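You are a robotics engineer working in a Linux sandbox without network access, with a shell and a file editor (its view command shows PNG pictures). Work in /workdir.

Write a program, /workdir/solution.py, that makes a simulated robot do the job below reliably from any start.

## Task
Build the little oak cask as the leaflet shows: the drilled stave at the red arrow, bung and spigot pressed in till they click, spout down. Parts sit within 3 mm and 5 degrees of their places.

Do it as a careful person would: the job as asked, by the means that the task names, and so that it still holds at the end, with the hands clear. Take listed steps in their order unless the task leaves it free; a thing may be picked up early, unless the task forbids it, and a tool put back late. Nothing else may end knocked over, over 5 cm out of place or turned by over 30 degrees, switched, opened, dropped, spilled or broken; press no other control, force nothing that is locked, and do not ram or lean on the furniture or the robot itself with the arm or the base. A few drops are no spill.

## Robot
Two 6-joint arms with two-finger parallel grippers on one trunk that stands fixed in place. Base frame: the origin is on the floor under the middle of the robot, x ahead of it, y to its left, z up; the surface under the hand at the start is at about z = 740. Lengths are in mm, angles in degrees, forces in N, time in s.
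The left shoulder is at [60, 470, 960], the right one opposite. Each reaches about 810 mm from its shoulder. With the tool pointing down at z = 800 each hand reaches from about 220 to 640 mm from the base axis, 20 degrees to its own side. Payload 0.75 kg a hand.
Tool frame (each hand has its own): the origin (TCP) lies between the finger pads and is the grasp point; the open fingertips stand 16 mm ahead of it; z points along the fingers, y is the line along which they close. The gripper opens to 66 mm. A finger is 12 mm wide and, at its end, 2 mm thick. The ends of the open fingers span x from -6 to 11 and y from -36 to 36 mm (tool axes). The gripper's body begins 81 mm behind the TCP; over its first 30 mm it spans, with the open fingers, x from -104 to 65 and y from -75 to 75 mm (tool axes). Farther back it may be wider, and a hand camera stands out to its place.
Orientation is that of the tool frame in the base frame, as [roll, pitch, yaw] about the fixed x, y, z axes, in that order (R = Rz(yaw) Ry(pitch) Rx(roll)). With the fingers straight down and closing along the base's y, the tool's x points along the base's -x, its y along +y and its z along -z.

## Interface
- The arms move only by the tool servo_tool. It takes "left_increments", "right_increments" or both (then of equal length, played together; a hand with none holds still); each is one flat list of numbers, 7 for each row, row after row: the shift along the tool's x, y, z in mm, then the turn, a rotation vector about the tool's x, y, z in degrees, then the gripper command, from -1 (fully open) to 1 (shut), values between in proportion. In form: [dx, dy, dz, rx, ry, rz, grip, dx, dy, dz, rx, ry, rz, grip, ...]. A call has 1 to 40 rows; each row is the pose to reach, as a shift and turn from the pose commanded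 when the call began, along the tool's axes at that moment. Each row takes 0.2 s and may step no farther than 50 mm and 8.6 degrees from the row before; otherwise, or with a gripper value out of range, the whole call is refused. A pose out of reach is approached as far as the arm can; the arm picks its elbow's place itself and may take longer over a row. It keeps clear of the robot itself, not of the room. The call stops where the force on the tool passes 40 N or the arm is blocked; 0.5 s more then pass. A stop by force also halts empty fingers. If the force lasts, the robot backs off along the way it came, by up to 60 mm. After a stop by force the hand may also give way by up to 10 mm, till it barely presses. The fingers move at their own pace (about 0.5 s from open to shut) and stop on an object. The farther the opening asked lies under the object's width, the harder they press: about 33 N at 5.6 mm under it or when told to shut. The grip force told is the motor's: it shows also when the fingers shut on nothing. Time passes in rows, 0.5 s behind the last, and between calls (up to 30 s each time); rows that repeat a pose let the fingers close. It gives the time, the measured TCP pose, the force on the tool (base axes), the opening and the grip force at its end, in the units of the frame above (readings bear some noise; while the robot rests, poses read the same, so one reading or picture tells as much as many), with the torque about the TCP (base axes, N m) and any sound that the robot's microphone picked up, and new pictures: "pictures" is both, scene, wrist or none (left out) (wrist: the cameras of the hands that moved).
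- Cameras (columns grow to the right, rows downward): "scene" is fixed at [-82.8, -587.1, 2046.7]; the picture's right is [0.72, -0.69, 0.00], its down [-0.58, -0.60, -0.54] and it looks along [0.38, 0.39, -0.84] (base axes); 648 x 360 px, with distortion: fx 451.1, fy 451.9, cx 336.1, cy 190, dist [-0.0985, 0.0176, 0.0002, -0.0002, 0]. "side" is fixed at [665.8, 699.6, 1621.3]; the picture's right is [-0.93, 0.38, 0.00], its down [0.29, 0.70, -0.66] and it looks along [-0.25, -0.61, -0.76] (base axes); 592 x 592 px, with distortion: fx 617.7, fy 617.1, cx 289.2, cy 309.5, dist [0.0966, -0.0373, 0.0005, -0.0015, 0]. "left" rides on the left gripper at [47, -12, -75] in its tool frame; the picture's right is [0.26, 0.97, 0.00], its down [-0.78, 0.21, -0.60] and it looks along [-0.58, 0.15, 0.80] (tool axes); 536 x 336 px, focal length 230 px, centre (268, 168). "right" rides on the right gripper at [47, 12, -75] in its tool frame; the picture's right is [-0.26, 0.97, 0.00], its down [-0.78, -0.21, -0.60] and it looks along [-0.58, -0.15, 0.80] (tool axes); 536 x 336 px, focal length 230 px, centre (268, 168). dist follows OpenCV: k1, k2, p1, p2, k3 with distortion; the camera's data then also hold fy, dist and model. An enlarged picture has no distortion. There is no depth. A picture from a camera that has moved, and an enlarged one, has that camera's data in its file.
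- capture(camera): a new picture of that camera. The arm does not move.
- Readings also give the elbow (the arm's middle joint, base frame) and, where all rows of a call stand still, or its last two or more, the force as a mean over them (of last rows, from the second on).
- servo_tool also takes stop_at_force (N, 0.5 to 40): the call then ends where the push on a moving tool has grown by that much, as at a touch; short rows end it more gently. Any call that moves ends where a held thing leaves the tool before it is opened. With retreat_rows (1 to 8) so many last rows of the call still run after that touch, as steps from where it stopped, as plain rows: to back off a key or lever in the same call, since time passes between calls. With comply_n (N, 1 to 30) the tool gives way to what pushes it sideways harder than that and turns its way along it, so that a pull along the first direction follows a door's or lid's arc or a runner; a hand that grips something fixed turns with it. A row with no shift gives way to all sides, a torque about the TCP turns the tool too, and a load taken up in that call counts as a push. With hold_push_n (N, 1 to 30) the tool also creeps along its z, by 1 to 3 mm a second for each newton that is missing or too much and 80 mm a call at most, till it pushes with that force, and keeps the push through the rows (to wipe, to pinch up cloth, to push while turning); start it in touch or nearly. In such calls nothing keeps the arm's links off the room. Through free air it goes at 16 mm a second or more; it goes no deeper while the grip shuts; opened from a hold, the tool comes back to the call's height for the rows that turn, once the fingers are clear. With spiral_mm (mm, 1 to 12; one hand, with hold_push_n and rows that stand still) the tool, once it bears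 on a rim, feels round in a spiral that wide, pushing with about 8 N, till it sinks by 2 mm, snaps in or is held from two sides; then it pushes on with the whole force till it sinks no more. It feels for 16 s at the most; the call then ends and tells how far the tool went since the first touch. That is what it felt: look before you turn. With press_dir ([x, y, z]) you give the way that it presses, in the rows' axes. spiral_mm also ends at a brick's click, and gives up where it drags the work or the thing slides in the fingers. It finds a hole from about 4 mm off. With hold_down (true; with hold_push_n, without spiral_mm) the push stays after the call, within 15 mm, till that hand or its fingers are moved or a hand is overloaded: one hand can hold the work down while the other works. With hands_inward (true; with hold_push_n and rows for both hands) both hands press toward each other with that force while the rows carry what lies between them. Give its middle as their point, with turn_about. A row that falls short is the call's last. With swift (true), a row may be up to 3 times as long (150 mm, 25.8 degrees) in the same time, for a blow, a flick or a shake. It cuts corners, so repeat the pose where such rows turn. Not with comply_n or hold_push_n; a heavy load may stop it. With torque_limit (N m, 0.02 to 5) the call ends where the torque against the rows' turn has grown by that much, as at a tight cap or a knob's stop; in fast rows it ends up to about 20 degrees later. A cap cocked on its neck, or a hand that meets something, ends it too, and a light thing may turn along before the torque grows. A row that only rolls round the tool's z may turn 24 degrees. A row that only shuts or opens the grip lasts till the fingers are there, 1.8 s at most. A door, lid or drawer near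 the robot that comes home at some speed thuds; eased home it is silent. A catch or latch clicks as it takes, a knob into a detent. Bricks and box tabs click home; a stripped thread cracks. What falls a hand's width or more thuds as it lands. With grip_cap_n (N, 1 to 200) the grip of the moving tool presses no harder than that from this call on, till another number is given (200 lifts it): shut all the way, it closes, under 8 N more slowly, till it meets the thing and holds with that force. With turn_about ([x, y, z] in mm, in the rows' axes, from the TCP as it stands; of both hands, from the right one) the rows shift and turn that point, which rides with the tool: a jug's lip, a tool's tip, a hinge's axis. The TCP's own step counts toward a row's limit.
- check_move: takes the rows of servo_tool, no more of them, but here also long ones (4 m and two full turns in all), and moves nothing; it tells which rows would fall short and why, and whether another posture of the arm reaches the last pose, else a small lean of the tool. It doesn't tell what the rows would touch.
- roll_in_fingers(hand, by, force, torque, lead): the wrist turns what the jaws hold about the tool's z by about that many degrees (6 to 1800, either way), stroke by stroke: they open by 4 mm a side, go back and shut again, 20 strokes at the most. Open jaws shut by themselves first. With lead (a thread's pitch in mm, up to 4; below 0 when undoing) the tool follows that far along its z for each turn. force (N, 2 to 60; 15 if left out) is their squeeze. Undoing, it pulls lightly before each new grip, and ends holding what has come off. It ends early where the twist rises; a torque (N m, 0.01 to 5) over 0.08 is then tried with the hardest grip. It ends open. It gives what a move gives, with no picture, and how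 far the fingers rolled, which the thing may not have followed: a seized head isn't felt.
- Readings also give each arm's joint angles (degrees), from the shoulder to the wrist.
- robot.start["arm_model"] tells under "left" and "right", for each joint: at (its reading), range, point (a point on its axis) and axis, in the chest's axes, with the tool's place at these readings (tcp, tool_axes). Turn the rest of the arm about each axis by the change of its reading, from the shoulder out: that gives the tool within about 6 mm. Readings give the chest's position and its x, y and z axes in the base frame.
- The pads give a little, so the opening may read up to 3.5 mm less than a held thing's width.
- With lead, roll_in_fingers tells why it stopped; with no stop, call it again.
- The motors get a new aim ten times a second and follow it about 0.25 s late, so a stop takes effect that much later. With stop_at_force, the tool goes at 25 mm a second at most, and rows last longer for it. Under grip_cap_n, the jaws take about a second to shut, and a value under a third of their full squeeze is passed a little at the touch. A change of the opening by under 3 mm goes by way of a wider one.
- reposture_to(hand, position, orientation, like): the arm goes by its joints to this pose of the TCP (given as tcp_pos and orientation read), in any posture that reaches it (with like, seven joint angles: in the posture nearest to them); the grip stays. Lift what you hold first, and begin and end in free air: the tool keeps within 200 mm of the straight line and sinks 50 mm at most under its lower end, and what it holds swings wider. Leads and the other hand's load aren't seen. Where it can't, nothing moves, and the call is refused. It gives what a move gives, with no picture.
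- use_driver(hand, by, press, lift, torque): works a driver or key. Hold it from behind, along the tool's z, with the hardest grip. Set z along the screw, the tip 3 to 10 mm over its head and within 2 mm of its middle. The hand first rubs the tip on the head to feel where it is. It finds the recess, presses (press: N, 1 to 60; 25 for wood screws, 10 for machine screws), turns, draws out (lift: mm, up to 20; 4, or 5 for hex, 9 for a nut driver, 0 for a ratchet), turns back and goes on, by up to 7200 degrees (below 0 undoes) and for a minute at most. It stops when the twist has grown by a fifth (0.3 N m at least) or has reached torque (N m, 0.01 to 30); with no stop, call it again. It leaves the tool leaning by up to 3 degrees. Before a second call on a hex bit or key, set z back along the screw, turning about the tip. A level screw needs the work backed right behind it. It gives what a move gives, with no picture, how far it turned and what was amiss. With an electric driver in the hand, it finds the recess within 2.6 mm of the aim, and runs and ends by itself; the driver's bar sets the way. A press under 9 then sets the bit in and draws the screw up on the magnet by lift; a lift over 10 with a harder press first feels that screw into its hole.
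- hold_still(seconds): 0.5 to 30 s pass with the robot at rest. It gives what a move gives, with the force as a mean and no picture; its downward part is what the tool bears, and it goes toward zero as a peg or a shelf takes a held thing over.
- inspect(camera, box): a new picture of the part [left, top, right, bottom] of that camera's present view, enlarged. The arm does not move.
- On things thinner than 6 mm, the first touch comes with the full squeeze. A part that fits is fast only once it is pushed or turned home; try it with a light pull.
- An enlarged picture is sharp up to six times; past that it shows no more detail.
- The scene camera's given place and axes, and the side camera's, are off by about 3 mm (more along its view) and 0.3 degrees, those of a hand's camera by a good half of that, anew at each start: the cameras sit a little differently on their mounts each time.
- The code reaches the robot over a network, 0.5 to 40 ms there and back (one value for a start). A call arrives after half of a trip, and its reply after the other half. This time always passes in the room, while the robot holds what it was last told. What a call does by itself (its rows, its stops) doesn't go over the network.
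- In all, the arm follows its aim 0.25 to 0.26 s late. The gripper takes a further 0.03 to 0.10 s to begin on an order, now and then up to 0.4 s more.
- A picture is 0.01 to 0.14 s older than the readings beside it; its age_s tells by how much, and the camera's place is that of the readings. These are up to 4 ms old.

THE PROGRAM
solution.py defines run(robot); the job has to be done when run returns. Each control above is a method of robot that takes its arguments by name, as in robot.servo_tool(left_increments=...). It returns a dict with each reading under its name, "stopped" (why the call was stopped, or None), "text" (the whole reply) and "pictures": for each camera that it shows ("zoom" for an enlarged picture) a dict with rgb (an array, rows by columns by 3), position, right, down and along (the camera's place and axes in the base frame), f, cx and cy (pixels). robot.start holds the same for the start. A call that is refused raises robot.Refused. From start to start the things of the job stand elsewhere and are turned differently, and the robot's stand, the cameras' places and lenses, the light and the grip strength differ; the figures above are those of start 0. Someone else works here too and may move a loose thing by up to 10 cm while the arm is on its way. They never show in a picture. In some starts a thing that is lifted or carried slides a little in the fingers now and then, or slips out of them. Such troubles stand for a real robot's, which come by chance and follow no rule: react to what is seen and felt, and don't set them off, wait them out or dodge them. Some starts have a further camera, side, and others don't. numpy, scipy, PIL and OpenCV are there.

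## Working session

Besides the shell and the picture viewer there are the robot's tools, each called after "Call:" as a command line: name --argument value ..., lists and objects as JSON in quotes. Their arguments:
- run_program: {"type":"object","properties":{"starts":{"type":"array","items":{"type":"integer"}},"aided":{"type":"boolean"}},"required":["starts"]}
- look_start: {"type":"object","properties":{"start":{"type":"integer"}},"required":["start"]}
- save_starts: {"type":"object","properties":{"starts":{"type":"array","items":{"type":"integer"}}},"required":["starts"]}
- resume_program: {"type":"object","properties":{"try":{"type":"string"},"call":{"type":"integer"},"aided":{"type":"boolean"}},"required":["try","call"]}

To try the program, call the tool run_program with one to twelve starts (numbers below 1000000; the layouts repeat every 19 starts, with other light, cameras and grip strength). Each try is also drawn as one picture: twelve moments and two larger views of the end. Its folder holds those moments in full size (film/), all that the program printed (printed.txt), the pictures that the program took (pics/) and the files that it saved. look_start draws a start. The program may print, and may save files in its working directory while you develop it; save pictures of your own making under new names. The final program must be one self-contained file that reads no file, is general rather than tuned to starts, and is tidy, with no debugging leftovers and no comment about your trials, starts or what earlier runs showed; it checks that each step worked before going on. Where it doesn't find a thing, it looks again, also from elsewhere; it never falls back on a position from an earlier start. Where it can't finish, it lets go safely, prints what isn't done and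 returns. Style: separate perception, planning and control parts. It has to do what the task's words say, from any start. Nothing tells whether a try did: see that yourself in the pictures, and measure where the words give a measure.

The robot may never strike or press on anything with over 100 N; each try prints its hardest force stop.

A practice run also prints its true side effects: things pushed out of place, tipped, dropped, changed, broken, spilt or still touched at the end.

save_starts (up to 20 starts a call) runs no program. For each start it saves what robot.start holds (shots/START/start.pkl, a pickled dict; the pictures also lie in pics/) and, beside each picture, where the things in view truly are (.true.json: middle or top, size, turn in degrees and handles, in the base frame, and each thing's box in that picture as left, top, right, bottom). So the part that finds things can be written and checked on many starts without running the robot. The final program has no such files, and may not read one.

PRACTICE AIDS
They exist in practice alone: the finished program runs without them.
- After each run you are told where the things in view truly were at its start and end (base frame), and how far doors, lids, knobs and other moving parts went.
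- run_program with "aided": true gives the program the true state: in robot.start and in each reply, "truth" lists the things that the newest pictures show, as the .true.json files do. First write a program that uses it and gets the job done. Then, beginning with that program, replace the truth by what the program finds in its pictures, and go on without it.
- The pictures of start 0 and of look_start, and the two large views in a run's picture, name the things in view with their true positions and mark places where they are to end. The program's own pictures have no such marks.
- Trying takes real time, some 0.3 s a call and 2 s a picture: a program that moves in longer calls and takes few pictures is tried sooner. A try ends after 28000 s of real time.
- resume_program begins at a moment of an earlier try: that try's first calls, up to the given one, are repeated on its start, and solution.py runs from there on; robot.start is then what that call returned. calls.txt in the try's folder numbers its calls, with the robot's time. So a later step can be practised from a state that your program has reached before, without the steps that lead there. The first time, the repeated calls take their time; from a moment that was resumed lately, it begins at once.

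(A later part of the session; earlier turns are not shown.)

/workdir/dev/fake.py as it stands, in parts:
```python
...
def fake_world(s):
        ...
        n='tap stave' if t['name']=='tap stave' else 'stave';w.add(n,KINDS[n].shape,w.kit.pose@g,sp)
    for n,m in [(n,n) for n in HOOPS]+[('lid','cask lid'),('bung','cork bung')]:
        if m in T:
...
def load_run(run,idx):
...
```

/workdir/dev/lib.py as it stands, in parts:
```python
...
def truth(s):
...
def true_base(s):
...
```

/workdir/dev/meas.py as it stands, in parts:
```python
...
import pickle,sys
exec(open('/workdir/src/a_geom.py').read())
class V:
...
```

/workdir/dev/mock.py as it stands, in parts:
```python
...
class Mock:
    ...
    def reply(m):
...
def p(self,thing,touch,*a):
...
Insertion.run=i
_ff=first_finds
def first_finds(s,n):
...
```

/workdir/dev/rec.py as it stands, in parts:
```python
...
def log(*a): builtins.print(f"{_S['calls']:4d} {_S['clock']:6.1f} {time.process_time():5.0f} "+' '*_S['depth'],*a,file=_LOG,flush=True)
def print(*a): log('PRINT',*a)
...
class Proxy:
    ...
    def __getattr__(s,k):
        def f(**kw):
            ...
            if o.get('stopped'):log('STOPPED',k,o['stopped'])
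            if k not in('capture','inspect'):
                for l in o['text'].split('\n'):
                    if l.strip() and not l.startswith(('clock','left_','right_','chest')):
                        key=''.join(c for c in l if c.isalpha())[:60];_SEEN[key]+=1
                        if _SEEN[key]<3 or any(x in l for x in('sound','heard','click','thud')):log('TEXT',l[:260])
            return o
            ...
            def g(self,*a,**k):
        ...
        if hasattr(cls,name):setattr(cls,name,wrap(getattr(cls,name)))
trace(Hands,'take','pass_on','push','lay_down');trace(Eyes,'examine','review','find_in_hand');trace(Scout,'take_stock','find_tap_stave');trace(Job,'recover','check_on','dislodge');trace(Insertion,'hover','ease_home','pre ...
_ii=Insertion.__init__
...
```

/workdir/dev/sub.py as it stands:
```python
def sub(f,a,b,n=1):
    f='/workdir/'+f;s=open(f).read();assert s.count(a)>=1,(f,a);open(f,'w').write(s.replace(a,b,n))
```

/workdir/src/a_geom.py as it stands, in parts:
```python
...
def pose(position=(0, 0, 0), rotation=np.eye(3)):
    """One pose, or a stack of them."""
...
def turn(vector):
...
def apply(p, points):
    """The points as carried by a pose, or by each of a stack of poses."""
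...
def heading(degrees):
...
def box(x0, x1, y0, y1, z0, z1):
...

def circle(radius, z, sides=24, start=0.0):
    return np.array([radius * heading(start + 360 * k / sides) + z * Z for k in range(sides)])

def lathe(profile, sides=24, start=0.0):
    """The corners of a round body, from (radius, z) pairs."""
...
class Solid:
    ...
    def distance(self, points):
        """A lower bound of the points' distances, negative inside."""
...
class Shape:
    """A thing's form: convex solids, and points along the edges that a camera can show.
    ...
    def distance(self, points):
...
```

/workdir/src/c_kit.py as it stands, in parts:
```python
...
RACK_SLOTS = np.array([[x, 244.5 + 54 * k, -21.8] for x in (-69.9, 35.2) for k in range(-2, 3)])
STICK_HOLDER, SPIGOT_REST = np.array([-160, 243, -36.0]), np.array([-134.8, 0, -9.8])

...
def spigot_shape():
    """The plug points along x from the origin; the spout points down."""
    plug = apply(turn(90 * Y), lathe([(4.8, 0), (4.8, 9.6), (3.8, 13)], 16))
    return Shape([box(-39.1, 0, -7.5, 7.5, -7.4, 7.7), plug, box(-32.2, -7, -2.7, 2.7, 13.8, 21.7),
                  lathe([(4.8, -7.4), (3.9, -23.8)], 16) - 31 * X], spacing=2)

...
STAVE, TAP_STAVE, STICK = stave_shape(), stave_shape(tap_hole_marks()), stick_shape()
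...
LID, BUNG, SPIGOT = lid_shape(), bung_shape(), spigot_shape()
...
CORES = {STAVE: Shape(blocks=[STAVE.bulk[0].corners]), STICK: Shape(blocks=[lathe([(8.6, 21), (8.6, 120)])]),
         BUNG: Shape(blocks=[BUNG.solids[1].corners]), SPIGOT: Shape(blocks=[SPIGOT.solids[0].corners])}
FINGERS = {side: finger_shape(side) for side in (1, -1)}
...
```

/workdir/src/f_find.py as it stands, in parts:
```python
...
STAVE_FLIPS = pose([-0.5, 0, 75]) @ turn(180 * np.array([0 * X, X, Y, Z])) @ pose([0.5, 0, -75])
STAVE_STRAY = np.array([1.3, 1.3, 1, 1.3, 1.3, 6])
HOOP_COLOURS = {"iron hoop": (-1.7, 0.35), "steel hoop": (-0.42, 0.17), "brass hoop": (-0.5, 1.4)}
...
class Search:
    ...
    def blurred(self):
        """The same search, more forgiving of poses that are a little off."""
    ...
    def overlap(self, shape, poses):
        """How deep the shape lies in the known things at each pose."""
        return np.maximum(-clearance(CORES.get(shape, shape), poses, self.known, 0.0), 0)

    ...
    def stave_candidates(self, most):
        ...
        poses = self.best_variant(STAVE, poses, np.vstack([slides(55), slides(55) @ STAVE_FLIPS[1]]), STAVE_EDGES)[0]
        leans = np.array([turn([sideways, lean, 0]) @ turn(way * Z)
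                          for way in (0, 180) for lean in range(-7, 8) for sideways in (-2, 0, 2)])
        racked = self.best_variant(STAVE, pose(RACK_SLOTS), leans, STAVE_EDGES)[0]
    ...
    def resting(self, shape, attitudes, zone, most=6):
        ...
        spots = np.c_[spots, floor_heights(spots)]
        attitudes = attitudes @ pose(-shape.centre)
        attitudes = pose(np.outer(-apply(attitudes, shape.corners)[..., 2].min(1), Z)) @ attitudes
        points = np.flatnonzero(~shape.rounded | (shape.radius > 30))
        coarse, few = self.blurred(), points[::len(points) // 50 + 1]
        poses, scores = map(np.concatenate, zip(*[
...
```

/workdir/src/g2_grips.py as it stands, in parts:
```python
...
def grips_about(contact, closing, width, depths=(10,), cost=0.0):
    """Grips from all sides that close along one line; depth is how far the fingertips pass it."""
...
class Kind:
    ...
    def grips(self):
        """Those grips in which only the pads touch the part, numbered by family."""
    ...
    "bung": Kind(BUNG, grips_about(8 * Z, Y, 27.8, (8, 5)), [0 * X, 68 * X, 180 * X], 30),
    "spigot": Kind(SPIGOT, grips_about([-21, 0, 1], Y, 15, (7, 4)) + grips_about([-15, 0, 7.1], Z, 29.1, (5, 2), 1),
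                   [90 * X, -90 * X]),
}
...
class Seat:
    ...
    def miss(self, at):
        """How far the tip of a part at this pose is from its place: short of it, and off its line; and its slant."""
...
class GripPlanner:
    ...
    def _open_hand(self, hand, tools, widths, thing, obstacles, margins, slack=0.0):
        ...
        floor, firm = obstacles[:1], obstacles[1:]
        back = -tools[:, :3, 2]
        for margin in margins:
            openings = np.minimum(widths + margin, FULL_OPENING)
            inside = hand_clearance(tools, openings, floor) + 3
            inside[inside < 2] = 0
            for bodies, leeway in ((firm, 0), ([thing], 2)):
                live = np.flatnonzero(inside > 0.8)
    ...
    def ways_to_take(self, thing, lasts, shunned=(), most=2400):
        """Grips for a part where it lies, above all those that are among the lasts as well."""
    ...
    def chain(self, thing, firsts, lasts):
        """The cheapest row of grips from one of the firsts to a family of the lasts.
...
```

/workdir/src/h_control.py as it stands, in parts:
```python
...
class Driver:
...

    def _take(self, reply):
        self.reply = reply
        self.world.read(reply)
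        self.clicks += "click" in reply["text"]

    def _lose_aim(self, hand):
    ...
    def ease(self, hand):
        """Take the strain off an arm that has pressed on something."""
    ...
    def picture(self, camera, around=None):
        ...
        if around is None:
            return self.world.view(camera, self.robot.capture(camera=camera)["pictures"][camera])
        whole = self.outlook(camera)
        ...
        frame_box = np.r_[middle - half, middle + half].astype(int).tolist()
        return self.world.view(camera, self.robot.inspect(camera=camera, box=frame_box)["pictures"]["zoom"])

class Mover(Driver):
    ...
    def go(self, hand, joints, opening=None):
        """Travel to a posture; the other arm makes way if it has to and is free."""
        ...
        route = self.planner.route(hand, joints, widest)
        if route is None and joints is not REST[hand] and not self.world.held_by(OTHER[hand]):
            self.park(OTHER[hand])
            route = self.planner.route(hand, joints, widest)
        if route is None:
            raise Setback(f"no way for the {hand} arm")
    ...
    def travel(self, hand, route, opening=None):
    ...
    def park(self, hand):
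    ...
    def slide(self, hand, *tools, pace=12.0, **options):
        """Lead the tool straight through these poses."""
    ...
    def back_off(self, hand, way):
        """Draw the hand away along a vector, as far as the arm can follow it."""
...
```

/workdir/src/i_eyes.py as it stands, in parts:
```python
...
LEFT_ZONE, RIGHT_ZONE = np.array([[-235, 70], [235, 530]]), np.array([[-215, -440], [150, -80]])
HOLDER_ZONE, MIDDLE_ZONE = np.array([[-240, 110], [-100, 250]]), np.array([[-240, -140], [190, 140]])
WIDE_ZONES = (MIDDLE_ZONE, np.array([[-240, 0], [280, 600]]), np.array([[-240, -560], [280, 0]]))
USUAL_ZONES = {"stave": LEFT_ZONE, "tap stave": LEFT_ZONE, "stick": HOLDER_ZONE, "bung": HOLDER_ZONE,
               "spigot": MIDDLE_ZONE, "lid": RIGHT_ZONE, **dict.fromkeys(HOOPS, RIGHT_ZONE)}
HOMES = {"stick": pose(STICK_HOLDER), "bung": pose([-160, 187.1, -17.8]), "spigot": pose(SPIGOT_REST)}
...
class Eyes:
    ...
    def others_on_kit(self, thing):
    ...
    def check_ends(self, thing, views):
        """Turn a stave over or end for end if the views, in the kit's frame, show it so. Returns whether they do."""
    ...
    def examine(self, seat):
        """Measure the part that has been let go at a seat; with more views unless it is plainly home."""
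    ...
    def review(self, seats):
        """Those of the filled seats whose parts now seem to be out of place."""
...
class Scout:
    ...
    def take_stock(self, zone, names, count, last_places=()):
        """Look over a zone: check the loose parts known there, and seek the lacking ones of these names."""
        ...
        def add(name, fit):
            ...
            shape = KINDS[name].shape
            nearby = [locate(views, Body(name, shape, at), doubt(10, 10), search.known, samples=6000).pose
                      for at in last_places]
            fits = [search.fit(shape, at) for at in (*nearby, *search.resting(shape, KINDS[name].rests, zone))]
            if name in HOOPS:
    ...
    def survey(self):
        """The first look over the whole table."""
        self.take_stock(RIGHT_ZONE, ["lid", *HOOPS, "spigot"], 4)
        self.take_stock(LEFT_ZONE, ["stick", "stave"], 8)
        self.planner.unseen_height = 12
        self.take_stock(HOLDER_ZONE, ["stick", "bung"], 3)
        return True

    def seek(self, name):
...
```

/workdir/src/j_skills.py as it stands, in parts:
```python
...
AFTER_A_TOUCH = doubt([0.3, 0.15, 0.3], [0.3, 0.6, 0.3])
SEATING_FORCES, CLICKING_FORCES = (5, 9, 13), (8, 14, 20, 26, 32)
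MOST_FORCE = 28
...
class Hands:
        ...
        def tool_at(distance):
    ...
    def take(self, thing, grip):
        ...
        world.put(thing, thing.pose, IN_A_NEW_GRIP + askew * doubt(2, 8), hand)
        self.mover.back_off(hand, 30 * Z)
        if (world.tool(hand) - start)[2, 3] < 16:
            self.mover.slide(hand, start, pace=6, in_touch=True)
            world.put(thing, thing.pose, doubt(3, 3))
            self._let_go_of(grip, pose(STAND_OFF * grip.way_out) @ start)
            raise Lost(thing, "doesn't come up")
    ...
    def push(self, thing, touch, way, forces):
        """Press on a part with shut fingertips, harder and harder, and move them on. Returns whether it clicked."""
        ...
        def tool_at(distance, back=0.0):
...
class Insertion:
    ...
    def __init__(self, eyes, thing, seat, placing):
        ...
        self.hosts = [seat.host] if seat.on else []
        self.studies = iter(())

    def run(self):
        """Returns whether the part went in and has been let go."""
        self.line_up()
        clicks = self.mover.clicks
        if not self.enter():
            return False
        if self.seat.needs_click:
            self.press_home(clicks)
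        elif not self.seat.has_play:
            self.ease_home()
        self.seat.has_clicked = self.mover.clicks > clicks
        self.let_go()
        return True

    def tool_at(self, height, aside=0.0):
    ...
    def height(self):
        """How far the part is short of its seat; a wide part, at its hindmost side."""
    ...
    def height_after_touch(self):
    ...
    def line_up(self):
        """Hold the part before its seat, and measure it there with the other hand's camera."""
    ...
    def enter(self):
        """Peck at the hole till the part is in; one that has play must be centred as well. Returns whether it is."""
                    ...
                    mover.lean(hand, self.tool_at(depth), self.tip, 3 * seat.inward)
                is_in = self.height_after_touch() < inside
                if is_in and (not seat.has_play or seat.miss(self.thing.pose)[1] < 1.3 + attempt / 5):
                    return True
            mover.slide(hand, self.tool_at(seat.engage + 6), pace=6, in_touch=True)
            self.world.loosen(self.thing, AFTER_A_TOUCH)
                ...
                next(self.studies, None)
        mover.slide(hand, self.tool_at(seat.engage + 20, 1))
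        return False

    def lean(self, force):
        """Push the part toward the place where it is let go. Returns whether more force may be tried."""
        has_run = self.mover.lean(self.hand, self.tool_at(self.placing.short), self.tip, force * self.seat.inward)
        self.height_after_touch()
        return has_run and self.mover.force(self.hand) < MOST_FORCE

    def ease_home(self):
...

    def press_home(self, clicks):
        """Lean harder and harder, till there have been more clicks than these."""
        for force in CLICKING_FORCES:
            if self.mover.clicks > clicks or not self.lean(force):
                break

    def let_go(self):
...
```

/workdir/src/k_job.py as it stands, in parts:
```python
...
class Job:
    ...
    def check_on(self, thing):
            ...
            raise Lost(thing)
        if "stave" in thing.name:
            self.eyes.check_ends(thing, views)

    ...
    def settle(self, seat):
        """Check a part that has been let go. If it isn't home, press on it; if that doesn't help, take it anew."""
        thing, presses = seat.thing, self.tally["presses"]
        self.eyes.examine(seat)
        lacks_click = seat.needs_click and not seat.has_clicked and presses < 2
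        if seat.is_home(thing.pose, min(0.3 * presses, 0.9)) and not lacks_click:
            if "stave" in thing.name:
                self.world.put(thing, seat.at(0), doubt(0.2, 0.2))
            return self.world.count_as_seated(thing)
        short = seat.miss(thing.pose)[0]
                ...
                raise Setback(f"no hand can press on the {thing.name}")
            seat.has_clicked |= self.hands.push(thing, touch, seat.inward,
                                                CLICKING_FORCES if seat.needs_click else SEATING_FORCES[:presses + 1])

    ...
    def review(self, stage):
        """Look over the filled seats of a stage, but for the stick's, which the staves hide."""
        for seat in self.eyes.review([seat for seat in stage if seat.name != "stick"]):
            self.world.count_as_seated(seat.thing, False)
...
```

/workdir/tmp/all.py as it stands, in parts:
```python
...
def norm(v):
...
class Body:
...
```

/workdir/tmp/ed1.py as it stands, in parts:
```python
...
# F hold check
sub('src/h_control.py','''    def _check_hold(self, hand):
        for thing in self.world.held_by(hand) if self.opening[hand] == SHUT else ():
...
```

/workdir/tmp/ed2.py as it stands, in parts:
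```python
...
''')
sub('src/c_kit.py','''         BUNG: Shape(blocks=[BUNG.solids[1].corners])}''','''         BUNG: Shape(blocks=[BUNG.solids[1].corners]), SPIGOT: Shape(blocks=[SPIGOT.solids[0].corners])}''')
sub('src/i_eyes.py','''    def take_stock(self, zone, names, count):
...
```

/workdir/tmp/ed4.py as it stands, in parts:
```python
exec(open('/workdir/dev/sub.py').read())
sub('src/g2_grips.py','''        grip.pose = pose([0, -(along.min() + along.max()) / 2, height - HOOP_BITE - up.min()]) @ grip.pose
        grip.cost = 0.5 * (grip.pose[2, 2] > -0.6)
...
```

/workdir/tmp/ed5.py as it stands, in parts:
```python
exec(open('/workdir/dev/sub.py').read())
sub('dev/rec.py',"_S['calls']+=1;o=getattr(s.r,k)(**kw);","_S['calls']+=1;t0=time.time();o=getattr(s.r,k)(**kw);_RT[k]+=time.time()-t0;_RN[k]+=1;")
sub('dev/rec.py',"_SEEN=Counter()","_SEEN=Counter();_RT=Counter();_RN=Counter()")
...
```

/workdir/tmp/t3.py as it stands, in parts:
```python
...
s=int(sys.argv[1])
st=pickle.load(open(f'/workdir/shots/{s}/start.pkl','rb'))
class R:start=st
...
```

```bash
cd /workdir && cp -r src old/src8_pre && grep -h "TEXT" runs/02[01]_*/log.txt runs/019_*/log.txt | cut -c20- | sed 's/[-0-9.]\+/N/g; s/^ *//' | sort | uniq -c | sort -rn | cut -c1-220 | head -20
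python - <<'E'
exec(open('/workdir/dev/sub.py').read())
sub('src/a_geom.py','''def circle(radius, z''','''def rounded_box(radius, *sides):
    outward = np.array(list(itertools.product((-1, 1), repeat=3)))
    arcs = radius * np.vstack([np.roll(heading(np.array([15, 45, 75])), k, 1) for k in range(3)]) / heading(15)[0]
    return (box(*sides)[:, None] + outward[:, None] * (arcs - radius)).reshape(-1, 3)


def circle(radius, z''')
sub('src/c_kit.py','''    plug = apply(turn(90 * Y), lathe([(4.8, 0), (4.8, 9.6), (3.8, 13)], 16))
    return Shape([box(-39.1, 0, -7.5, 7.5, -7.4, 7.7), plug, box(-32.2, -7, -2.7, 2.7, 13.8, 21.7),
                  lathe([(4.8, -7.4), (3.9, -23.8)], 16) - 31 * X], spacing=2)''','''    body, handle = (-39.3, 0, -7.6, 7.6, -7.6, 7.6), (-32.2, -6.8, -2.8, 2.8, 13.3, 21.9)
    round_parts = [apply(turn(90 * Y), lathe([(4.8, 0), (4.8, 9.8), (3.6, 13.2)], 16)),
                   lathe([(4.9, -7.4), (3.85, -24)], 16) - 30.7 * X, lathe([(3.3, 7), (3.3, 14)], 16) - 19.6 * X]
    return Shape([rounded_box(1.3, *body), rounded_box(1, *handle), *round_parts], spacing=2,
                 bulk=[box(*body), box(*handle), *round_parts[:2]])''')
sub('src/c_kit.py','SPIGOT: Shape(blocks=[SPIGOT.solids[0].corners])','SPIGOT: Shape(blocks=[SPIGOT.bulk[0].corners])')
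sub('src/c_kit.py','np.array([-134.8, 0, -9.8])','np.array([-134.4, 0, -10.1])')
# search
sub('src/f_find.py','''STAVE_STRAY =''','''LOOK_ALIKES = {STAVE: STAVE_FLIPS, TAP_STAVE: STAVE_FLIPS, SPIGOT: turn(np.outer(np.arange(0, 360, 90), X))}
STAVE_STRAY =''')
sub('src/f_find.py','''        return np.maximum(-clearance(CORES.get(shape, shape), poses, self.known, 0.0), 0)''','''        middles = [2 * body.distance(apply(poses, shape.centre)) for body in self.known if body.shape is shape]
        return -np.min([clearance(CORES.get(shape, shape), poses, self.known, 0.0), *middles], 0)''')
sub('src/f_find.py','''        leans = np.array([turn([sideways, lean, 0]) @ turn(way * Z)
                          for way in (0, 180) for lean in range(-7, 8) for sideways in (-2, 0, 2)])''','''        leans = np.array([pose(0.4 * abs(sideways) * Z) @ turn([sideways, lean, 0]) @ turn(way * Z)
                          for way in (0, 180) for lean in range(-9, 10) for sideways in np.arange(-9, 10, 1.5)])''')
sub('src/f_find.py','''        attitudes = attitudes @ pose(-shape.centre)
        attitudes = pose(np.outer(-apply(attitudes, shape.corners)[..., 2].min(1), Z)) @ attitudes
        points = np.flatnonzero(~shape.rounded | (shape.radius > 30))
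        coarse, few = self.blurred(), points[::len(points) // 50 + 1]''','''        attitudes, sole = attitudes @ pose(-shape.centre), CORES[shape] if shape is SPIGOT else shape
        attitudes = pose(np.outer(-apply(attitudes, sole.corners)[..., 2].min(1), Z)) @ attitudes
        points = np.flatnonzero(~shape.rounded | (shape.radius > 30))
        coarse, few = self.blurred(), points[::len(points) // (120 if shape is SPIGOT else 50) + 1]''')
sub('src/g2_grips.py','''grips_about([-21, 0, 1], Y, 15, (7, 4)) + grips_about([-15, 0, 7.1], Z, 29.1, (5, 2), 1),
                   [90 * X, -90 * X]),''','''grips_about([-21, 0, 2], Y, 15.2, (6, 3)) + grips_about([-15, 0, 7.1], Z, 29.5, (5, 2), 1),
                   [0 * X, 90 * X, -90 * X]),''')
E
grep -n "check_ends\|STAVE_FLIPS" src/*.py
```

```text
     28 TEXT right joints allow a turn about the tool's z of: [N, N]
     28 TEXT left joints allow a turn about the tool's z of: [N, N]
      6 TEXT stopped in row N (left hand): the held thing left the tool; the commanded pose is now the measured one
      2 TEXT the right forearm leant on something, up to N N
      2 TEXT stops so far: N, the hardest at N N
      2 TEXT stops so far: N
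      2 TEXT stopped in row N (right hand): the held thing left the tool; the commanded pose is now the measured one
      1 TEXT stopped in row N (right hand): the force on the tool passed its limit at N N (the readings are from after the stop); the commanded pose is now the measured one
      1 TEXT stopped in row N (right hand): the arm was blocked (forearm on something outside); the commanded pose is now the measured one
      1 TEXT heard: thud, thud, thud
      1 TEXT heard: snap
src/f_find.py:13:STAVE_FLIPS = pose([-0.5, 0, 75]) @ turn(180 * np.array([0 * X, X, Y, Z])) @ pose([0.5, 0, -75])
src/f_find.py:14:LOOK_ALIKES = {STAVE: STAVE_FLIPS, TAP_STAVE: STAVE_FLIPS, SPIGOT: turn(np.outer(np.arange(0, 360, 90), X))}
src/f_find.py:208:        poses = self.best_variant(STAVE, poses, np.vstack([slides(55), slides(55) @ STAVE_FLIPS[1]]), STAVE_EDGES)[0]
src/f_find.py:216:        poses = start @ STAVE_FLIPS
src/i_eyes.py:135:    def check_ends(self, thing, views):
src/i_eyes.py:138:        for at in world.on_kit(thing.pose) @ STAVE_FLIPS:
src/i_eyes.py:315:            eyes.check_ends(thing, views)
src/j_skills.py:198:        if "stave" in thing.name and views and self.eyes.check_ends(thing, views):
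src/k_job.py:107:            self.eyes.check_ends(thing, views)
```

```bash
cd /workdir && python - <<'E'
exec(open('/workdir/dev/sub.py').read())
sub('src/i_eyes.py','''    def check_ends(self, thing, views):
        """Turn a stave over or end for end if the views, in the kit's frame, show it so. Returns whether they do."""
        world, others, fits = self.world, self.others_on_kit(thing), []
        for at in world.on_kit(thing.pose) @ STAVE_FLIPS:
            fit = locate(views, Body("", STAVE, at), doubt(3, 3), others, 2, 400)
            fits.append(replace(fit, score=fit.score + shade_score(views, Body("", STAVE, fit.pose), others)))
''','''    def check_ends(self, thing, views):
        """Turn a part over or end for end if the views, in the kit's frame, show it so. Returns whether they do."""
        world, shape, others, fits = self.world, thing.shape, self.others_on_kit(thing), []
        if shape not in LOOK_ALIKES or not views:
            return False
        for at in world.on_kit(thing.pose) @ LOOK_ALIKES[shape]:
            fit = locate(views, Body("", shape, at), doubt(3, 3), others, 2, 400)
            fits.append(replace(fit, score=fit.score + shade_score(views, Body("", shape, fit.pose), others)))
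''')
sub('src/j_skills.py','''        if "stave" in thing.name and views and self.eyes.check_ends(thing, views):''','''        if self.eyes.check_ends(thing, views):''')
sub('src/k_job.py','''        if "stave" in thing.name:
            self.eyes.check_ends(thing, views)''','''        self.eyes.check_ends(thing, views)''')
sub('src/i_eyes.py','''            nearby = [locate(views, Body(name, shape, at), doubt(10, 10), search.known, samples=6000).pose
                      for at in last_places]
''','''            nearby = [locate(views, Body(name, shape, at), doubt(10, 10), search.known, samples=6000).pose
                      for at in last_places] + [HOMES[name]] * (name in HOMES) if False else 0
''')
sub('src/i_eyes.py','''                      for at in last_places] + [HOMES[name]] * (name in HOMES) if False else 0
''','''                      for at in last_places] + ([HOMES[name]] if name in HOMES else [])
''')
E
cat > tmp/sp5.py <<'E'
exec(open('/workdir/dev/lib.py').read());exec(open('/workdir/dev/fake.py').read())
import re
for r in sys.argv[1:]:
    run='runs/'+r;L=open(run+'/log.txt').read().split('\n')
    starts=[k for k,l in enumerate(L) if 'take_stock' in l]
    for n,k in enumerate(starts):
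        if n and not any('spigot' in l for l in L[k-3:k]):continue
        idx=[]
        for l in L[k+1:k+14]:
            m=re.search(r' v(\d+) ',l)
            if m and (len(idx) or True):idx.append(int(m[1]))
            if 'take_stock' in l or '== CK' in l:break
        idx=list(range(idx[0]+ (0 if ' v' in L[k+1] and L[k+1].split()[0]!=L[k].split()[0] else 1),idx[-1]+2))[:8 if n else 6]
        V,K=load_run(run,idx);S=Search(V,K);t=time.time()
        f=S.fit(SPIGOT,HOMES['spigot']);P=S.resting(SPIGOT,KINDS['spigot'].rests,MIDDLE_ZONE if n else RIGHT_ZONE) if n else []
        F=sorted([S.fit(SPIGOT,p) for p in P],key=lambda f:-f.score)
        print(r,idx[0],len(V),f'home {f.score:.0f}/{f.share:.2f}',*[f'| {g.score:.0f}/{g.share:.2f} {twist_between(HOMES["spigot"],g.pose).round()}' for g in F[:2]],round(time.time()-t))
E
python tmp/sp5.py 021_start{0,2,3,4,7,13,14,17}
```

```text
Still running in the background as job /tmp/bash_jobs.1000/ea71135072f3 (pid 6471).
```

```bash
cat /tmp/bash_jobs.1000/ea71135072f3/stdout /tmp/bash_jobs.1000/ea71135072f3/stderr; kill -- -$(cat /tmp/bash_jobs.1000/ea71135072f3/pid)
```

```text
(no output)
```

```bash
cd /workdir && sed -i 's/if n and not any(.spigot. in l for l in L\[k-3:k\]):continue/if n and (n!=FIRST.get(r[9:],-1)):continue/; s/^import re/import re;FIRST={"4":5,"2":3}/' tmp/sp5.py && grep -n "take_stock" runs/021_start4/log.txt | cut -c1-60 && timeout 150 python -u tmp/sp5.py 021_start{0,3,7,13,14,17,2,4}
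```

```text
14:  18   41.4    10  take_stock . . 4
25:  29   61.9    19  take_stock . . 8
46:  48  109.9    45  take_stock . . 3
184: 183  427.6   156   take_stock . . 5 .
188: 183  427.6   158  take_stock . . 6
191: 183  427.6   160  take_stock . . 6
194: 183  427.6   161  take_stock . . 6
197: 183  427.6   163  take_stock . . 6
208: 200  482.7   179  take_stock . . 6
273: 267  627.8   208   take_stock . . 5 .
283: 282  673.8   222  take_stock . . 6
021_start0 9 6 home 43/0.53 0
021_start3 9 6 home 23/0.48 0
021_start7 9 6 home 27/0.44 0
021_start13 9 6 home 40/0.58 0
021_start14 9 6 home 30/0.57 0
021_start17 9 6 home 36/0.51 0
021_start2 9 6 home 7/0.36 0
021_start2 110 8 home 31/0.45 | 28/0.43 [-0. -0.  1. -0. -0. -0.] | 3/0.27 [250.  70. -13. -12.  14. -60.] 24
021_start4 9 6 home 47/0.58 0Traceback (most recent call last):
  File "/workdir/tmp/sp5.py", line 13, in <module>
    idx=list(range(idx[0]+ (0 if ' v' in L[k+1] and L[k+1].split()[0]!=L[k].split()[0] else 1),idx[-1]+2))[:8 if n else 6]
                   ~~~^^^
IndexError: list index out of range
```

```bash
cd /workdir && python - <<'E'
exec(open('/workdir/dev/sub.py').read())
sub('src/i_eyes.py','''WIDE_ZONES =''','''REST_ZONE = np.array([[-200, -55], [-95, 55]])
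WIDE_ZONES =''')
sub('src/i_eyes.py','"spigot": MIDDLE_ZONE,','"spigot": REST_ZONE,')
sub('src/i_eyes.py','''["lid", *HOOPS, "spigot"], 4)''','''["lid", *HOOPS], 4)''')
sub('src/i_eyes.py','''        self.take_stock(HOLDER_ZONE, ["stick", "bung"], 3)
''','''        self.take_stock(HOLDER_ZONE, ["stick", "bung"], 3)
        self.take_stock(REST_ZONE, ["spigot"], 2)
''')
sub('src/h_control.py','''    def _take(self, reply):
        self.reply = reply
        self.world.read(reply)
        self.clicks += "click" in reply["text"]
''','''    def _listen(self, reply):
        sounds = reply["text"].partition("heard:")[2].partition("\\n")[0]
        self.clicks += "snap" in sounds or "click" in sounds
        return reply

    def _take(self, reply):
        self.reply = self._listen(reply)
        self.world.read(reply)
''')
sub('src/h_control.py','self.robot.capture(camera=camera)["pictures"][camera])','self._listen(self.robot.capture(camera=camera))["pictures"][camera])')
sub('src/h_control.py','self.robot.inspect(camera=camera, box=frame_box)["pictures"]["zoom"])','self._listen(self.robot.inspect(camera=camera, box=frame_box))["pictures"]["zoom"])')
sub('src/h_control.py','''        if route is None and joints is not REST[hand] and not self.world.held_by(OTHER[hand]):
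            self.park(OTHER[hand])
            route = self.planner.route(hand, joints, widest)
''','''        if route is None and not self.world.held_by(OTHER[hand]):
            way_out = self.planner.route(OTHER[hand], REST[OTHER[hand]])
            if way_out is not None:
                self.travel(OTHER[hand], way_out)
                route = self.planner.route(hand, joints, widest)
''')
sub('dev/rec.py','''            if k not in('capture','inspect'):
                for l in o['text'].split('\\n'):
                    if l.strip() and''','''            if 1:
                for l in o['text'].split('\\n'):
                    if l.strip() and (k not in('capture','inspect') or 'heard' in l) and''')
sub('src/g2_grips.py','''        back = -tools[:, :3, 2]
        for margin in margins:''','''        back, when_shut = -tools[:, :3, 2], hand_clearance(tools, widths, firm[:1])
        for margin in margins:''')
sub('src/g2_grips.py','''            inside[inside < 2] = 0
''','''            inside = np.minimum(np.where(inside < 2, 0, inside), when_shut)
''')
sub('src/j_skills.py','''        self.mover.back_off(hand, 30 * Z)
        if (world.tool(hand) - start)[2, 3] < 16:
''','''        self.mover.back_off(hand, 30 * Z)
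        if (world.tool(hand) - start)[2, 3] < 20 and self.mover.force(hand) < 14:
            self.mover.back_off(hand, 32 * Z)
        if (world.tool(hand) - start)[2, 3] < 16:
''')
sub('src/j_skills.py','(5, 9, 13), (8, 14, 20, 26, 32)','(5, 9, 13), (7, 11, 15, 20, 25, 31)')
sub('src/j_skills.py','''        self.studies = iter(())

    def run(self):
        """Returns whether the part went in and has been let go."""
        self.line_up()
        clicks = self.mover.clicks
        if not self.enter():
            return False
        if self.seat.needs_click:
            self.press_home(clicks)
        elif not self.seat.has_play:
            self.ease_home()
        self.seat.has_clicked = self.mover.clicks > clicks
        self.let_go()
        return True
''','''        self.studies, self.clicks_before = iter(()), self.mover.clicks

    def run(self):
        """Returns whether the part went in and has been let go."""
        self.line_up()
        if not self.enter() or (self.seat.needs_click and not self.press_home()):
            self.mover.slide(self.hand, self.tool_at(self.seat.engage + 20, 1))
            return False
        if not self.seat.needs_click and not self.seat.has_play:
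            self.ease_home()
        self.seat.has_clicked = self.has_clicked
        self.let_go()
        return True

    @property
    def has_clicked(self):
        return self.seat.needs_click and self.mover.clicks > self.clicks_before
''')
sub('src/j_skills.py','''                is_in = self.height_after_touch() < inside
                if is_in and (not seat.has_play or seat.miss(self.thing.pose)[1] < 1.3 + attempt / 5):
                    return True
''','''                is_in = self.has_clicked or self.height_after_touch() < inside
                if is_in and (not seat.has_play or seat.miss(self.thing.pose)[1] < 1.3 + attempt / 5):
                    return True
''')
sub('src/j_skills.py','''        mover.slide(hand, self.tool_at(seat.engage + 20, 1))
        return False

    def lean(self, force):
        """Push the part toward the place where it is let go. Returns whether more force may be tried."""
        has_run = self.mover.lean(self.hand, self.tool_at(self.placing.short), self.tip, force * self.seat.inward)
        self.height_after_touch()
        return has_run and self.mover.force(self.hand) < MOST_FORCE
''','''        return False

    def is_in_line(self):
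        """Whether the tip is where the hole would keep it."""
        short, aside, _ = self.seat.miss(self.thing.pose)
        return -4 < short < self.seat.engage - 2 and aside < 4

    def lean(self, force):
        """Push the part toward the place where it is let go. Returns whether more force may be tried."""
        has_run = self.mover.lean(self.hand, self.tool_at(self.placing.short), self.tip, force * self.seat.inward)
        if self.has_clicked:
            return False
        self.height_after_touch()
        return has_run and self.is_in_line() and self.mover.force(self.hand) < MOST_FORCE
''')
sub('src/j_skills.py','''    def press_home(self, clicks):
        """Lean harder and harder, till there have been more clicks than these."""
        for force in CLICKING_FORCES:
            if self.mover.clicks > clicks or not self.lean(force):
                break
''','''    def press_home(self):
        """Lean harder and harder till the part clicks. Returns whether it would stay if it were let go."""
        for force in CLICKING_FORCES:
            if self.has_clicked or not self.lean(force):
                break
        if self.has_clicked or (self.is_in_line() and self.height() < self.seat.engage / 2):
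            return True
        self.mover.ease(self.hand)
        self.mover.back_off(self.hand, -(self.seat.engage + 6 - self.height()) * self.seat.inward)
        return False
''')
sub('src/k_job.py','''        thing, presses = seat.thing, self.tally["presses"]
        self.eyes.examine(seat)
        lacks_click = seat.needs_click and not seat.has_clicked and presses < 2
''','''        thing, presses = seat.thing, self.tally["presses"]
        if seat.has_clicked:
            self.world.put(thing, seat.at(0), doubt(1, 1))
            return self.world.count_as_seated(thing)
        self.eyes.examine(seat)
        lacks_click = seat.needs_click and presses < 3
''')
sub('src/k_job.py','''            seat.has_clicked |= self.hands.push(thing, touch, seat.inward,
                                                CLICKING_FORCES if seat.needs_click else SEATING_FORCES[:presses + 1])''','''            forces = CLICKING_FORCES if seat.needs_click else SEATING_FORCES[:presses + 1]
            seat.has_clicked = self.hands.push(thing, touch, seat.inward, forces) and seat.needs_click''')
sub('src/k_job.py','''        """Look over the filled seats of a stage, but for the stick's, which the staves hide."""
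        for seat in self.eyes.review([seat for seat in stage if seat.name != "stick"]):''','''        """Look over the parts of a stage that can come loose, but for the stick, which the staves hide."""
        for seat in self.eyes.review([seat for seat in stage if seat.name != "stick" and not seat.has_clicked]):''')
sub('dev/rec.py',"'ease_home','press_home')","'ease_home','press_home')")
E
cat > dev/late.py <<'E'
# plans for bung and spigot with the cask standing, for each layout
exec(open('/workdir/dev/lib.py').read())
rng=np.random.default_rng(int(os.environ.get('SEED',0)))
def late_job(s,upto):
    class R:start=pickle.load(open(f'/workdir/shots/{s}/start.pkl','rb'))
    J=Job(R());w=J.world;w.kit.anchor=pose(true_base(s));w.joints=dict(REST)
    for h in HANDS:w.state[w.arm_slots[h]]=ARM_ERROR_SIZE*rng.normal(size=len(ARM_ERROR_SIZE))*.8
    w._refresh();w.add('leaflet',LEAFLET,w.kit.pose@pose([180,0,TABLE_LEVEL]),doubt(1,1));J.planner.unseen_height=12
    for seat in J.seats[:upto]:
        seat.thing=w.add(seat.name,KINDS[seat.name].shape,seat.at(0),doubt(.2,.2));seat.thing.seated=True
    return J
def report(J,t,seat):
    t0=time.time();lasts=J.last_grips(t,seat);firsts=J.grips.ways_to_take(t,lasts);plan=J.grips.chain(t,firsts,lasts)
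    n=lambda G:[sum(g.hand==h for g in G) for h in HANDS]
    return f'{t.name} lasts {n(lasts)} firsts {n(firsts)} '+(f'plan {plan[0]:.1f} {plan[1].hand} z{plan[1].pose[:3,2].round(1)} {"PASS" if plan[2] else ""}' if plan else 'NONE')+f' {time.time()-t0:.0f}s'
if len(sys.argv)>1:
  for s in map(int,sys.argv[1:]):
    J=late_job(s,15);w=J.world;T={t['name']:t for t in truth(s)}
    sp=w.add('spigot',SPIGOT,w.kit.pose@HOMES['spigot'],doubt(1,1));out=f'{s} {true_base(s)[:2]} '
    if 'cork bung' in T:
        m=T['cork bung'];at=pose(m['centre'])@turn((m['yaw']+rng.integers(4)*90)*Z)@turn(m['tilt']*X)@pose(-BUNG.centre)
        if m['tilt']>5:at=pose([0,0,w.kit.pose[2,3]+floor_heights(w.on_kit(at)[None,:2,3])[0]-apply(at,BUNG.corners)[:,2].min()])@at
    else:at=w.kit.pose@HOMES['bung'];m=dict(tilt='?')
    b=w.add('bung',BUNG,at,doubt(1,1));out+=f"{w.on_kit(b.pose)[:3,3].round()} t{m['tilt']} "+report(J,b,J.seats[15])
    w.put(b,J.seats[15].at(0),doubt(1,1));print(out,'|',report(J,sp,J.seats[16]),flush=True)
E
(timeout 200 python dev/late.py 0 1 2 3 4 5 6 7 8 9 > tmp/o1 2>&1 &  timeout 200 python dev/late.py 10 11 12 13 14 15 16 17 18 > tmp/o2 2>&1; wait); cat tmp/o1 tmp/o2
```

```text
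0 [518. -20.] [-197.  165.  -25.] t0 bung lasts [12, 12] firsts [33, 16] plan 2.7 right z[ 0.6  0.4 -0.7]  7s | spigot lasts [16, 22] firsts [14, 14] plan 0.4 left z[ 0.5  0.  -0.9]  3s
1 [568.  30.] [-123.  187.  -25.] t0 bung lasts [12, 10] firsts [64, 0] plan 2.0 left z[ 0.6  0.4 -0.7]  6s | spigot lasts [18, 18] firsts [18, 16] plan 0.3 left z[ 0.9  0.  -0.5]  3s
2 [518.  30.] [-220.  201.  -35.] t0 bung lasts [12, 12] firsts [49, 0] plan 1.3 left z[ 0.6  0.4 -0.7]  6s | spigot lasts [16, 22] firsts [14, 14] plan 0.4 left z[ 0.5  0.  -0.9]  3s
3 [518. -70.] [-160.  187.  -18.] t0 bung lasts [12, 12] firsts [72, 6] plan 2.5 right z[-0.6 -0.4 -0.7]  7s | spigot lasts [8, 24] firsts [6, 14] plan 0.4 right z[ 0.5  0.  -0.9]  3s
4 [518.  30.] [-137.  136.  -27.] t66 bung lasts [12, 12] firsts [44, 0] plan 1.5 left z[-0.  -1.  -0.3]  8s | spigot lasts [16, 22] firsts [14, 14] plan 0.4 left z[ 0.5  0.  -0.9]  3s
5 [518.  30.] [-160.  187.  -18.] t0 bung lasts [15, 12] firsts [32, 0] plan 1.9 left z[-0.4 -0.6 -0.7]  7s | spigot lasts [16, 22] firsts [14, 12] plan 0.4 left z[ 0.5  0.  -0.9]  3s
6 [518.  80.] [-119.  219.  -25.] t0 bung lasts [12, 10] firsts [83, 0] plan 1.6 left z[-0.6 -0.4 -0.7]  7s | spigot lasts [16, 4] firsts [14, 0] plan 0.4 left z[ 0.5  0.  -0.9]  2s
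7 [518. -70.] [-221.  161.  -35.] t0 bung lasts [12, 12] firsts [56, 66] plan 1.4 right z[-0.4 -0.6 -0.7]  7s | spigot lasts [8, 24] firsts [11, 14] plan 0.4 right z[ 0.5  0.  -0.9]  3s
8 [518.  30.] [-115.  191.  -25.] t0 bung lasts [14, 12] firsts [66, 0] plan 1.4 left z[-0.7  0.  -0.7]  6s | spigot lasts [16, 22] firsts [14, 14] plan 0.4 left z[ 0.5  0.  -0.9]  3s
9 [468. -70.] [-160.  187.  -18.] t0 bung lasts [12, 10] firsts [67, 6] plan 1.9 left z[-0.4  0.6 -0.7]  7s | spigot lasts [10, 18] firsts [8, 10] plan 0.8 right z[ 0.5  0.  -0.9]  3s
10 [468. -20.] [-160.  187.  -18.] t0 bung lasts [16, 12] firsts [47, 6] plan 1.9 left z[-0.4 -0.6 -0.7]  8s | spigot lasts [12, 18] firsts [10, 10] plan 0.8 left z[ 0.5  0.  -0.9]  4s
11 [518.  30.] [-160.  187.  -18.] t0 bung lasts [12, 12] firsts [58, 0] plan 1.9 left z[-0.6  0.4 -0.7]  7s | spigot lasts [16, 22] firsts [14, 14] plan 0.4 left z[ 0.5  0.  -0.9]  3s
12 [518.  30.] [-160.  187.  -18.] t0 bung lasts [12, 12] firsts [55, 0] plan 1.9 left z[ 0.7  0.  -0.7]  7s | spigot lasts [16, 22] firsts [14, 14] plan 0.4 left z[ 0.5  0.  -0.9]  3s
13 [518. -70.] [-225.  183.  -35.] t0 bung lasts [12, 12] firsts [59, 44] plan 1.3 right z[ 0.7 -0.  -0.7]  6s | spigot lasts [8, 24] firsts [6, 14] plan 0.4 right z[ 0.5  0.  -0.9]  3s
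14 [568. -20.] [-194.  150.  -26.] t65 bung lasts [12, 12] firsts [42, 8] plan 0.7 left z[-0.  -1.  -0.3]  7s | spigot lasts [16, 26] firsts [16, 18] plan 0.3 right z[ 0.9  0.  -0.5]  3s
15 [568.  30.] [-160.  187.  -18.] t0 bung lasts [12, 10] firsts [89, 0] plan 1.7 left z[-0.8 -0.4 -0.5]  5s | spigot lasts [18, 15] firsts [18, 12] plan 0.4 left z[ 0.9  0.  -0.5]  2s
16 [518.  30.] [-193.  136.  -25.] t90 bung lasts [14, 12] firsts [48, 0] plan 2.1 left z[-0.  -1.  -0.3]  7s | spigot lasts [16, 22] firsts [14, 12] plan 0.4 left z[ 0.5  0.  -0.9]  3s
17 [518. -20.] [-154.  142.  -27.] t66 bung lasts [12, 12] firsts [77, 20] plan 0.7 left z[-0.  -1.  -0.3]  8s | spigot lasts [16, 22] firsts [14, 14] plan 0.4 left z[ 0.5  0.  -0.9]  3s
18 [518. -20.] [-117.  173.  -26.] t65 bung lasts [12, 12] firsts [20, 0] plan 1.2 left z[ 0.4 -0.8 -0.5]  6s | spigot lasts [16, 22] firsts [14, 14] plan 0.4 left z[ 0.5  0.  -0.9]  3s
```

```bash
cd /workdir && (timeout 170 python -u dev/mock.py 0 14 > tmp/o1 2>&1 & timeout 170 python -u dev/mock.py 14 0 > tmp/o2 2>&1; wait); cut -c1-260 tmp/o1 | tail -20; cut -c1-200 tmp/o2 | tail -20
```

```text
14 lid   grip right c0.0 f30 w40   insert right c0.1 s0.0 o52 tilt45 | True cpu 10 sim 41
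15 bung   grip right c2.5 f61 w28   insert right c0.2 s0.0 o40 tilt45   grip right c0.0 f68 w28   insert right c0.3 s0.0 o40 tilt75   grip right c0.0 f30 w28   insert right c0.5 s0.0 o40 tilt75   grip right c0.0 f64 w28   insert right c0.5 s0.0 o40 tilt60   gr
0 stick   grip left c0.0 f35 w17   insert left c0.4 s0.0 o30 tilt75 | True cpu 6 sim 38
1 tap stave   grip left c0.5 f290 w9   grip right c0.4 f141 w12   insert right c0.4 s0.0 o25 tilt75 | True cpu 12 sim 55
2 staveSetback: no hand can reach the place of the stave.
Setback: no hand can reach the place of the stave.
Setback: no hand can reach the place of the stave.
Setback: no hand can reach the place of the stave.
Setback: no hand can reach the place of the stave.
Setback: no hand can reach the place of the stave.
Setback: no hand can reach the place of the stave.
Setback: no hand can reach the place of the stave.
Setback: no hand can reach the place of the stave.
Setback: no hand can reach the place of the stave.
Setback: no hand can reach the place of the stave.
Setback: no hand can reach the place of the stave.
Setback: no hand can reach the place of the stave.
 | False cpu 4 sim 0
sim 106 calls 44 pics 35 cpu 24
```

```bash
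cd /workdir && python - <<'E'
exec(open('/workdir/dev/sub.py').read())
sub('dev/mock.py','_ff=first_finds','''_l=Driver.lean
def l(self,hand,tool,point,force):
    r=_l(self,hand,tool,point,0*force);self.clicks+=norm(force)>10;return r
Driver.lean=l
_ff=first_finds''')
E
cat > tmp/far.py <<'E'
import sys;A=sys.argv[1:];sys.argv=sys.argv[:1]
exec(open('/workdir/dev/late.py').read())
for s in map(int,A):
  for rep in range(5):
    J=late_job(s,2);w=J.world
    if rep==0:w.state[:46]=0
    t=w.add('stave',STAVE,w.kit.pose@pose(RACK_SLOTS[0]),doubt(1,1));seat=J.seats[2];G=KINDS['stave'].grips
    out=[]
    for h in HANDS:
        held=np.array([g.pose for g in G]);room=np.min([room_to_move(w.posture(h,seat.at(x)@held)) for x in (17,34,7)],0)
        P=J.grips.placings(h,t,G,seat);k=np.argsort(-room)[:3]
        out+=[h,sum(p is not None for p in P),min([round(p.cost,1) for p in P if p],default=0),(room>3).sum(),room[k].round(1)]
    print(s,*out,flush=True)
E
timeout 100 python tmp/far.py 14 1
```

```text
14 left 0 0 0 [ -9.4 -10.1 -10.4] right 0 0 13 [8.3 8.2 7.8]
14 left 0 0 0 [-10.6 -11.  -11.2] right 0 0 15 [9.6 9.4 9. ]
14 left 0 0 0 [-6.6 -7.1 -7.4] right 0 0 16 [11.  10.9 10.5]
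14 left 0 0 0 [-12.1 -13.1 -13.6] right 0 0 10 [7.9 7.8 7.3]
14 left 0 0 0 [-16.4 -16.4 -16.4] right 1 3.1 20 [10.8 10.6 10.2]
1 left 1 2.9 20 [10.6 10.4 10. ] right 0 0 0 [-16.8 -16.8 -16.8]
1 left 1 3.1 19 [8.9 8.8 8.4] right 0 0 0 [-17.3 -17.3 -17.3]
1 left 1 3.1 20 [11.1 10.9 10.5] right 0 0 0 [-16.7 -16.7 -16.7]
1 left 1 3.0 20 [10.9 10.7 10.3] right 0 0 0 [-16.3 -16.3 -16.3]
1 left 1 3.0 20 [10.3 10.1  9.7] right 0 0 0 [-16.4 -16.4 -16.4]
```

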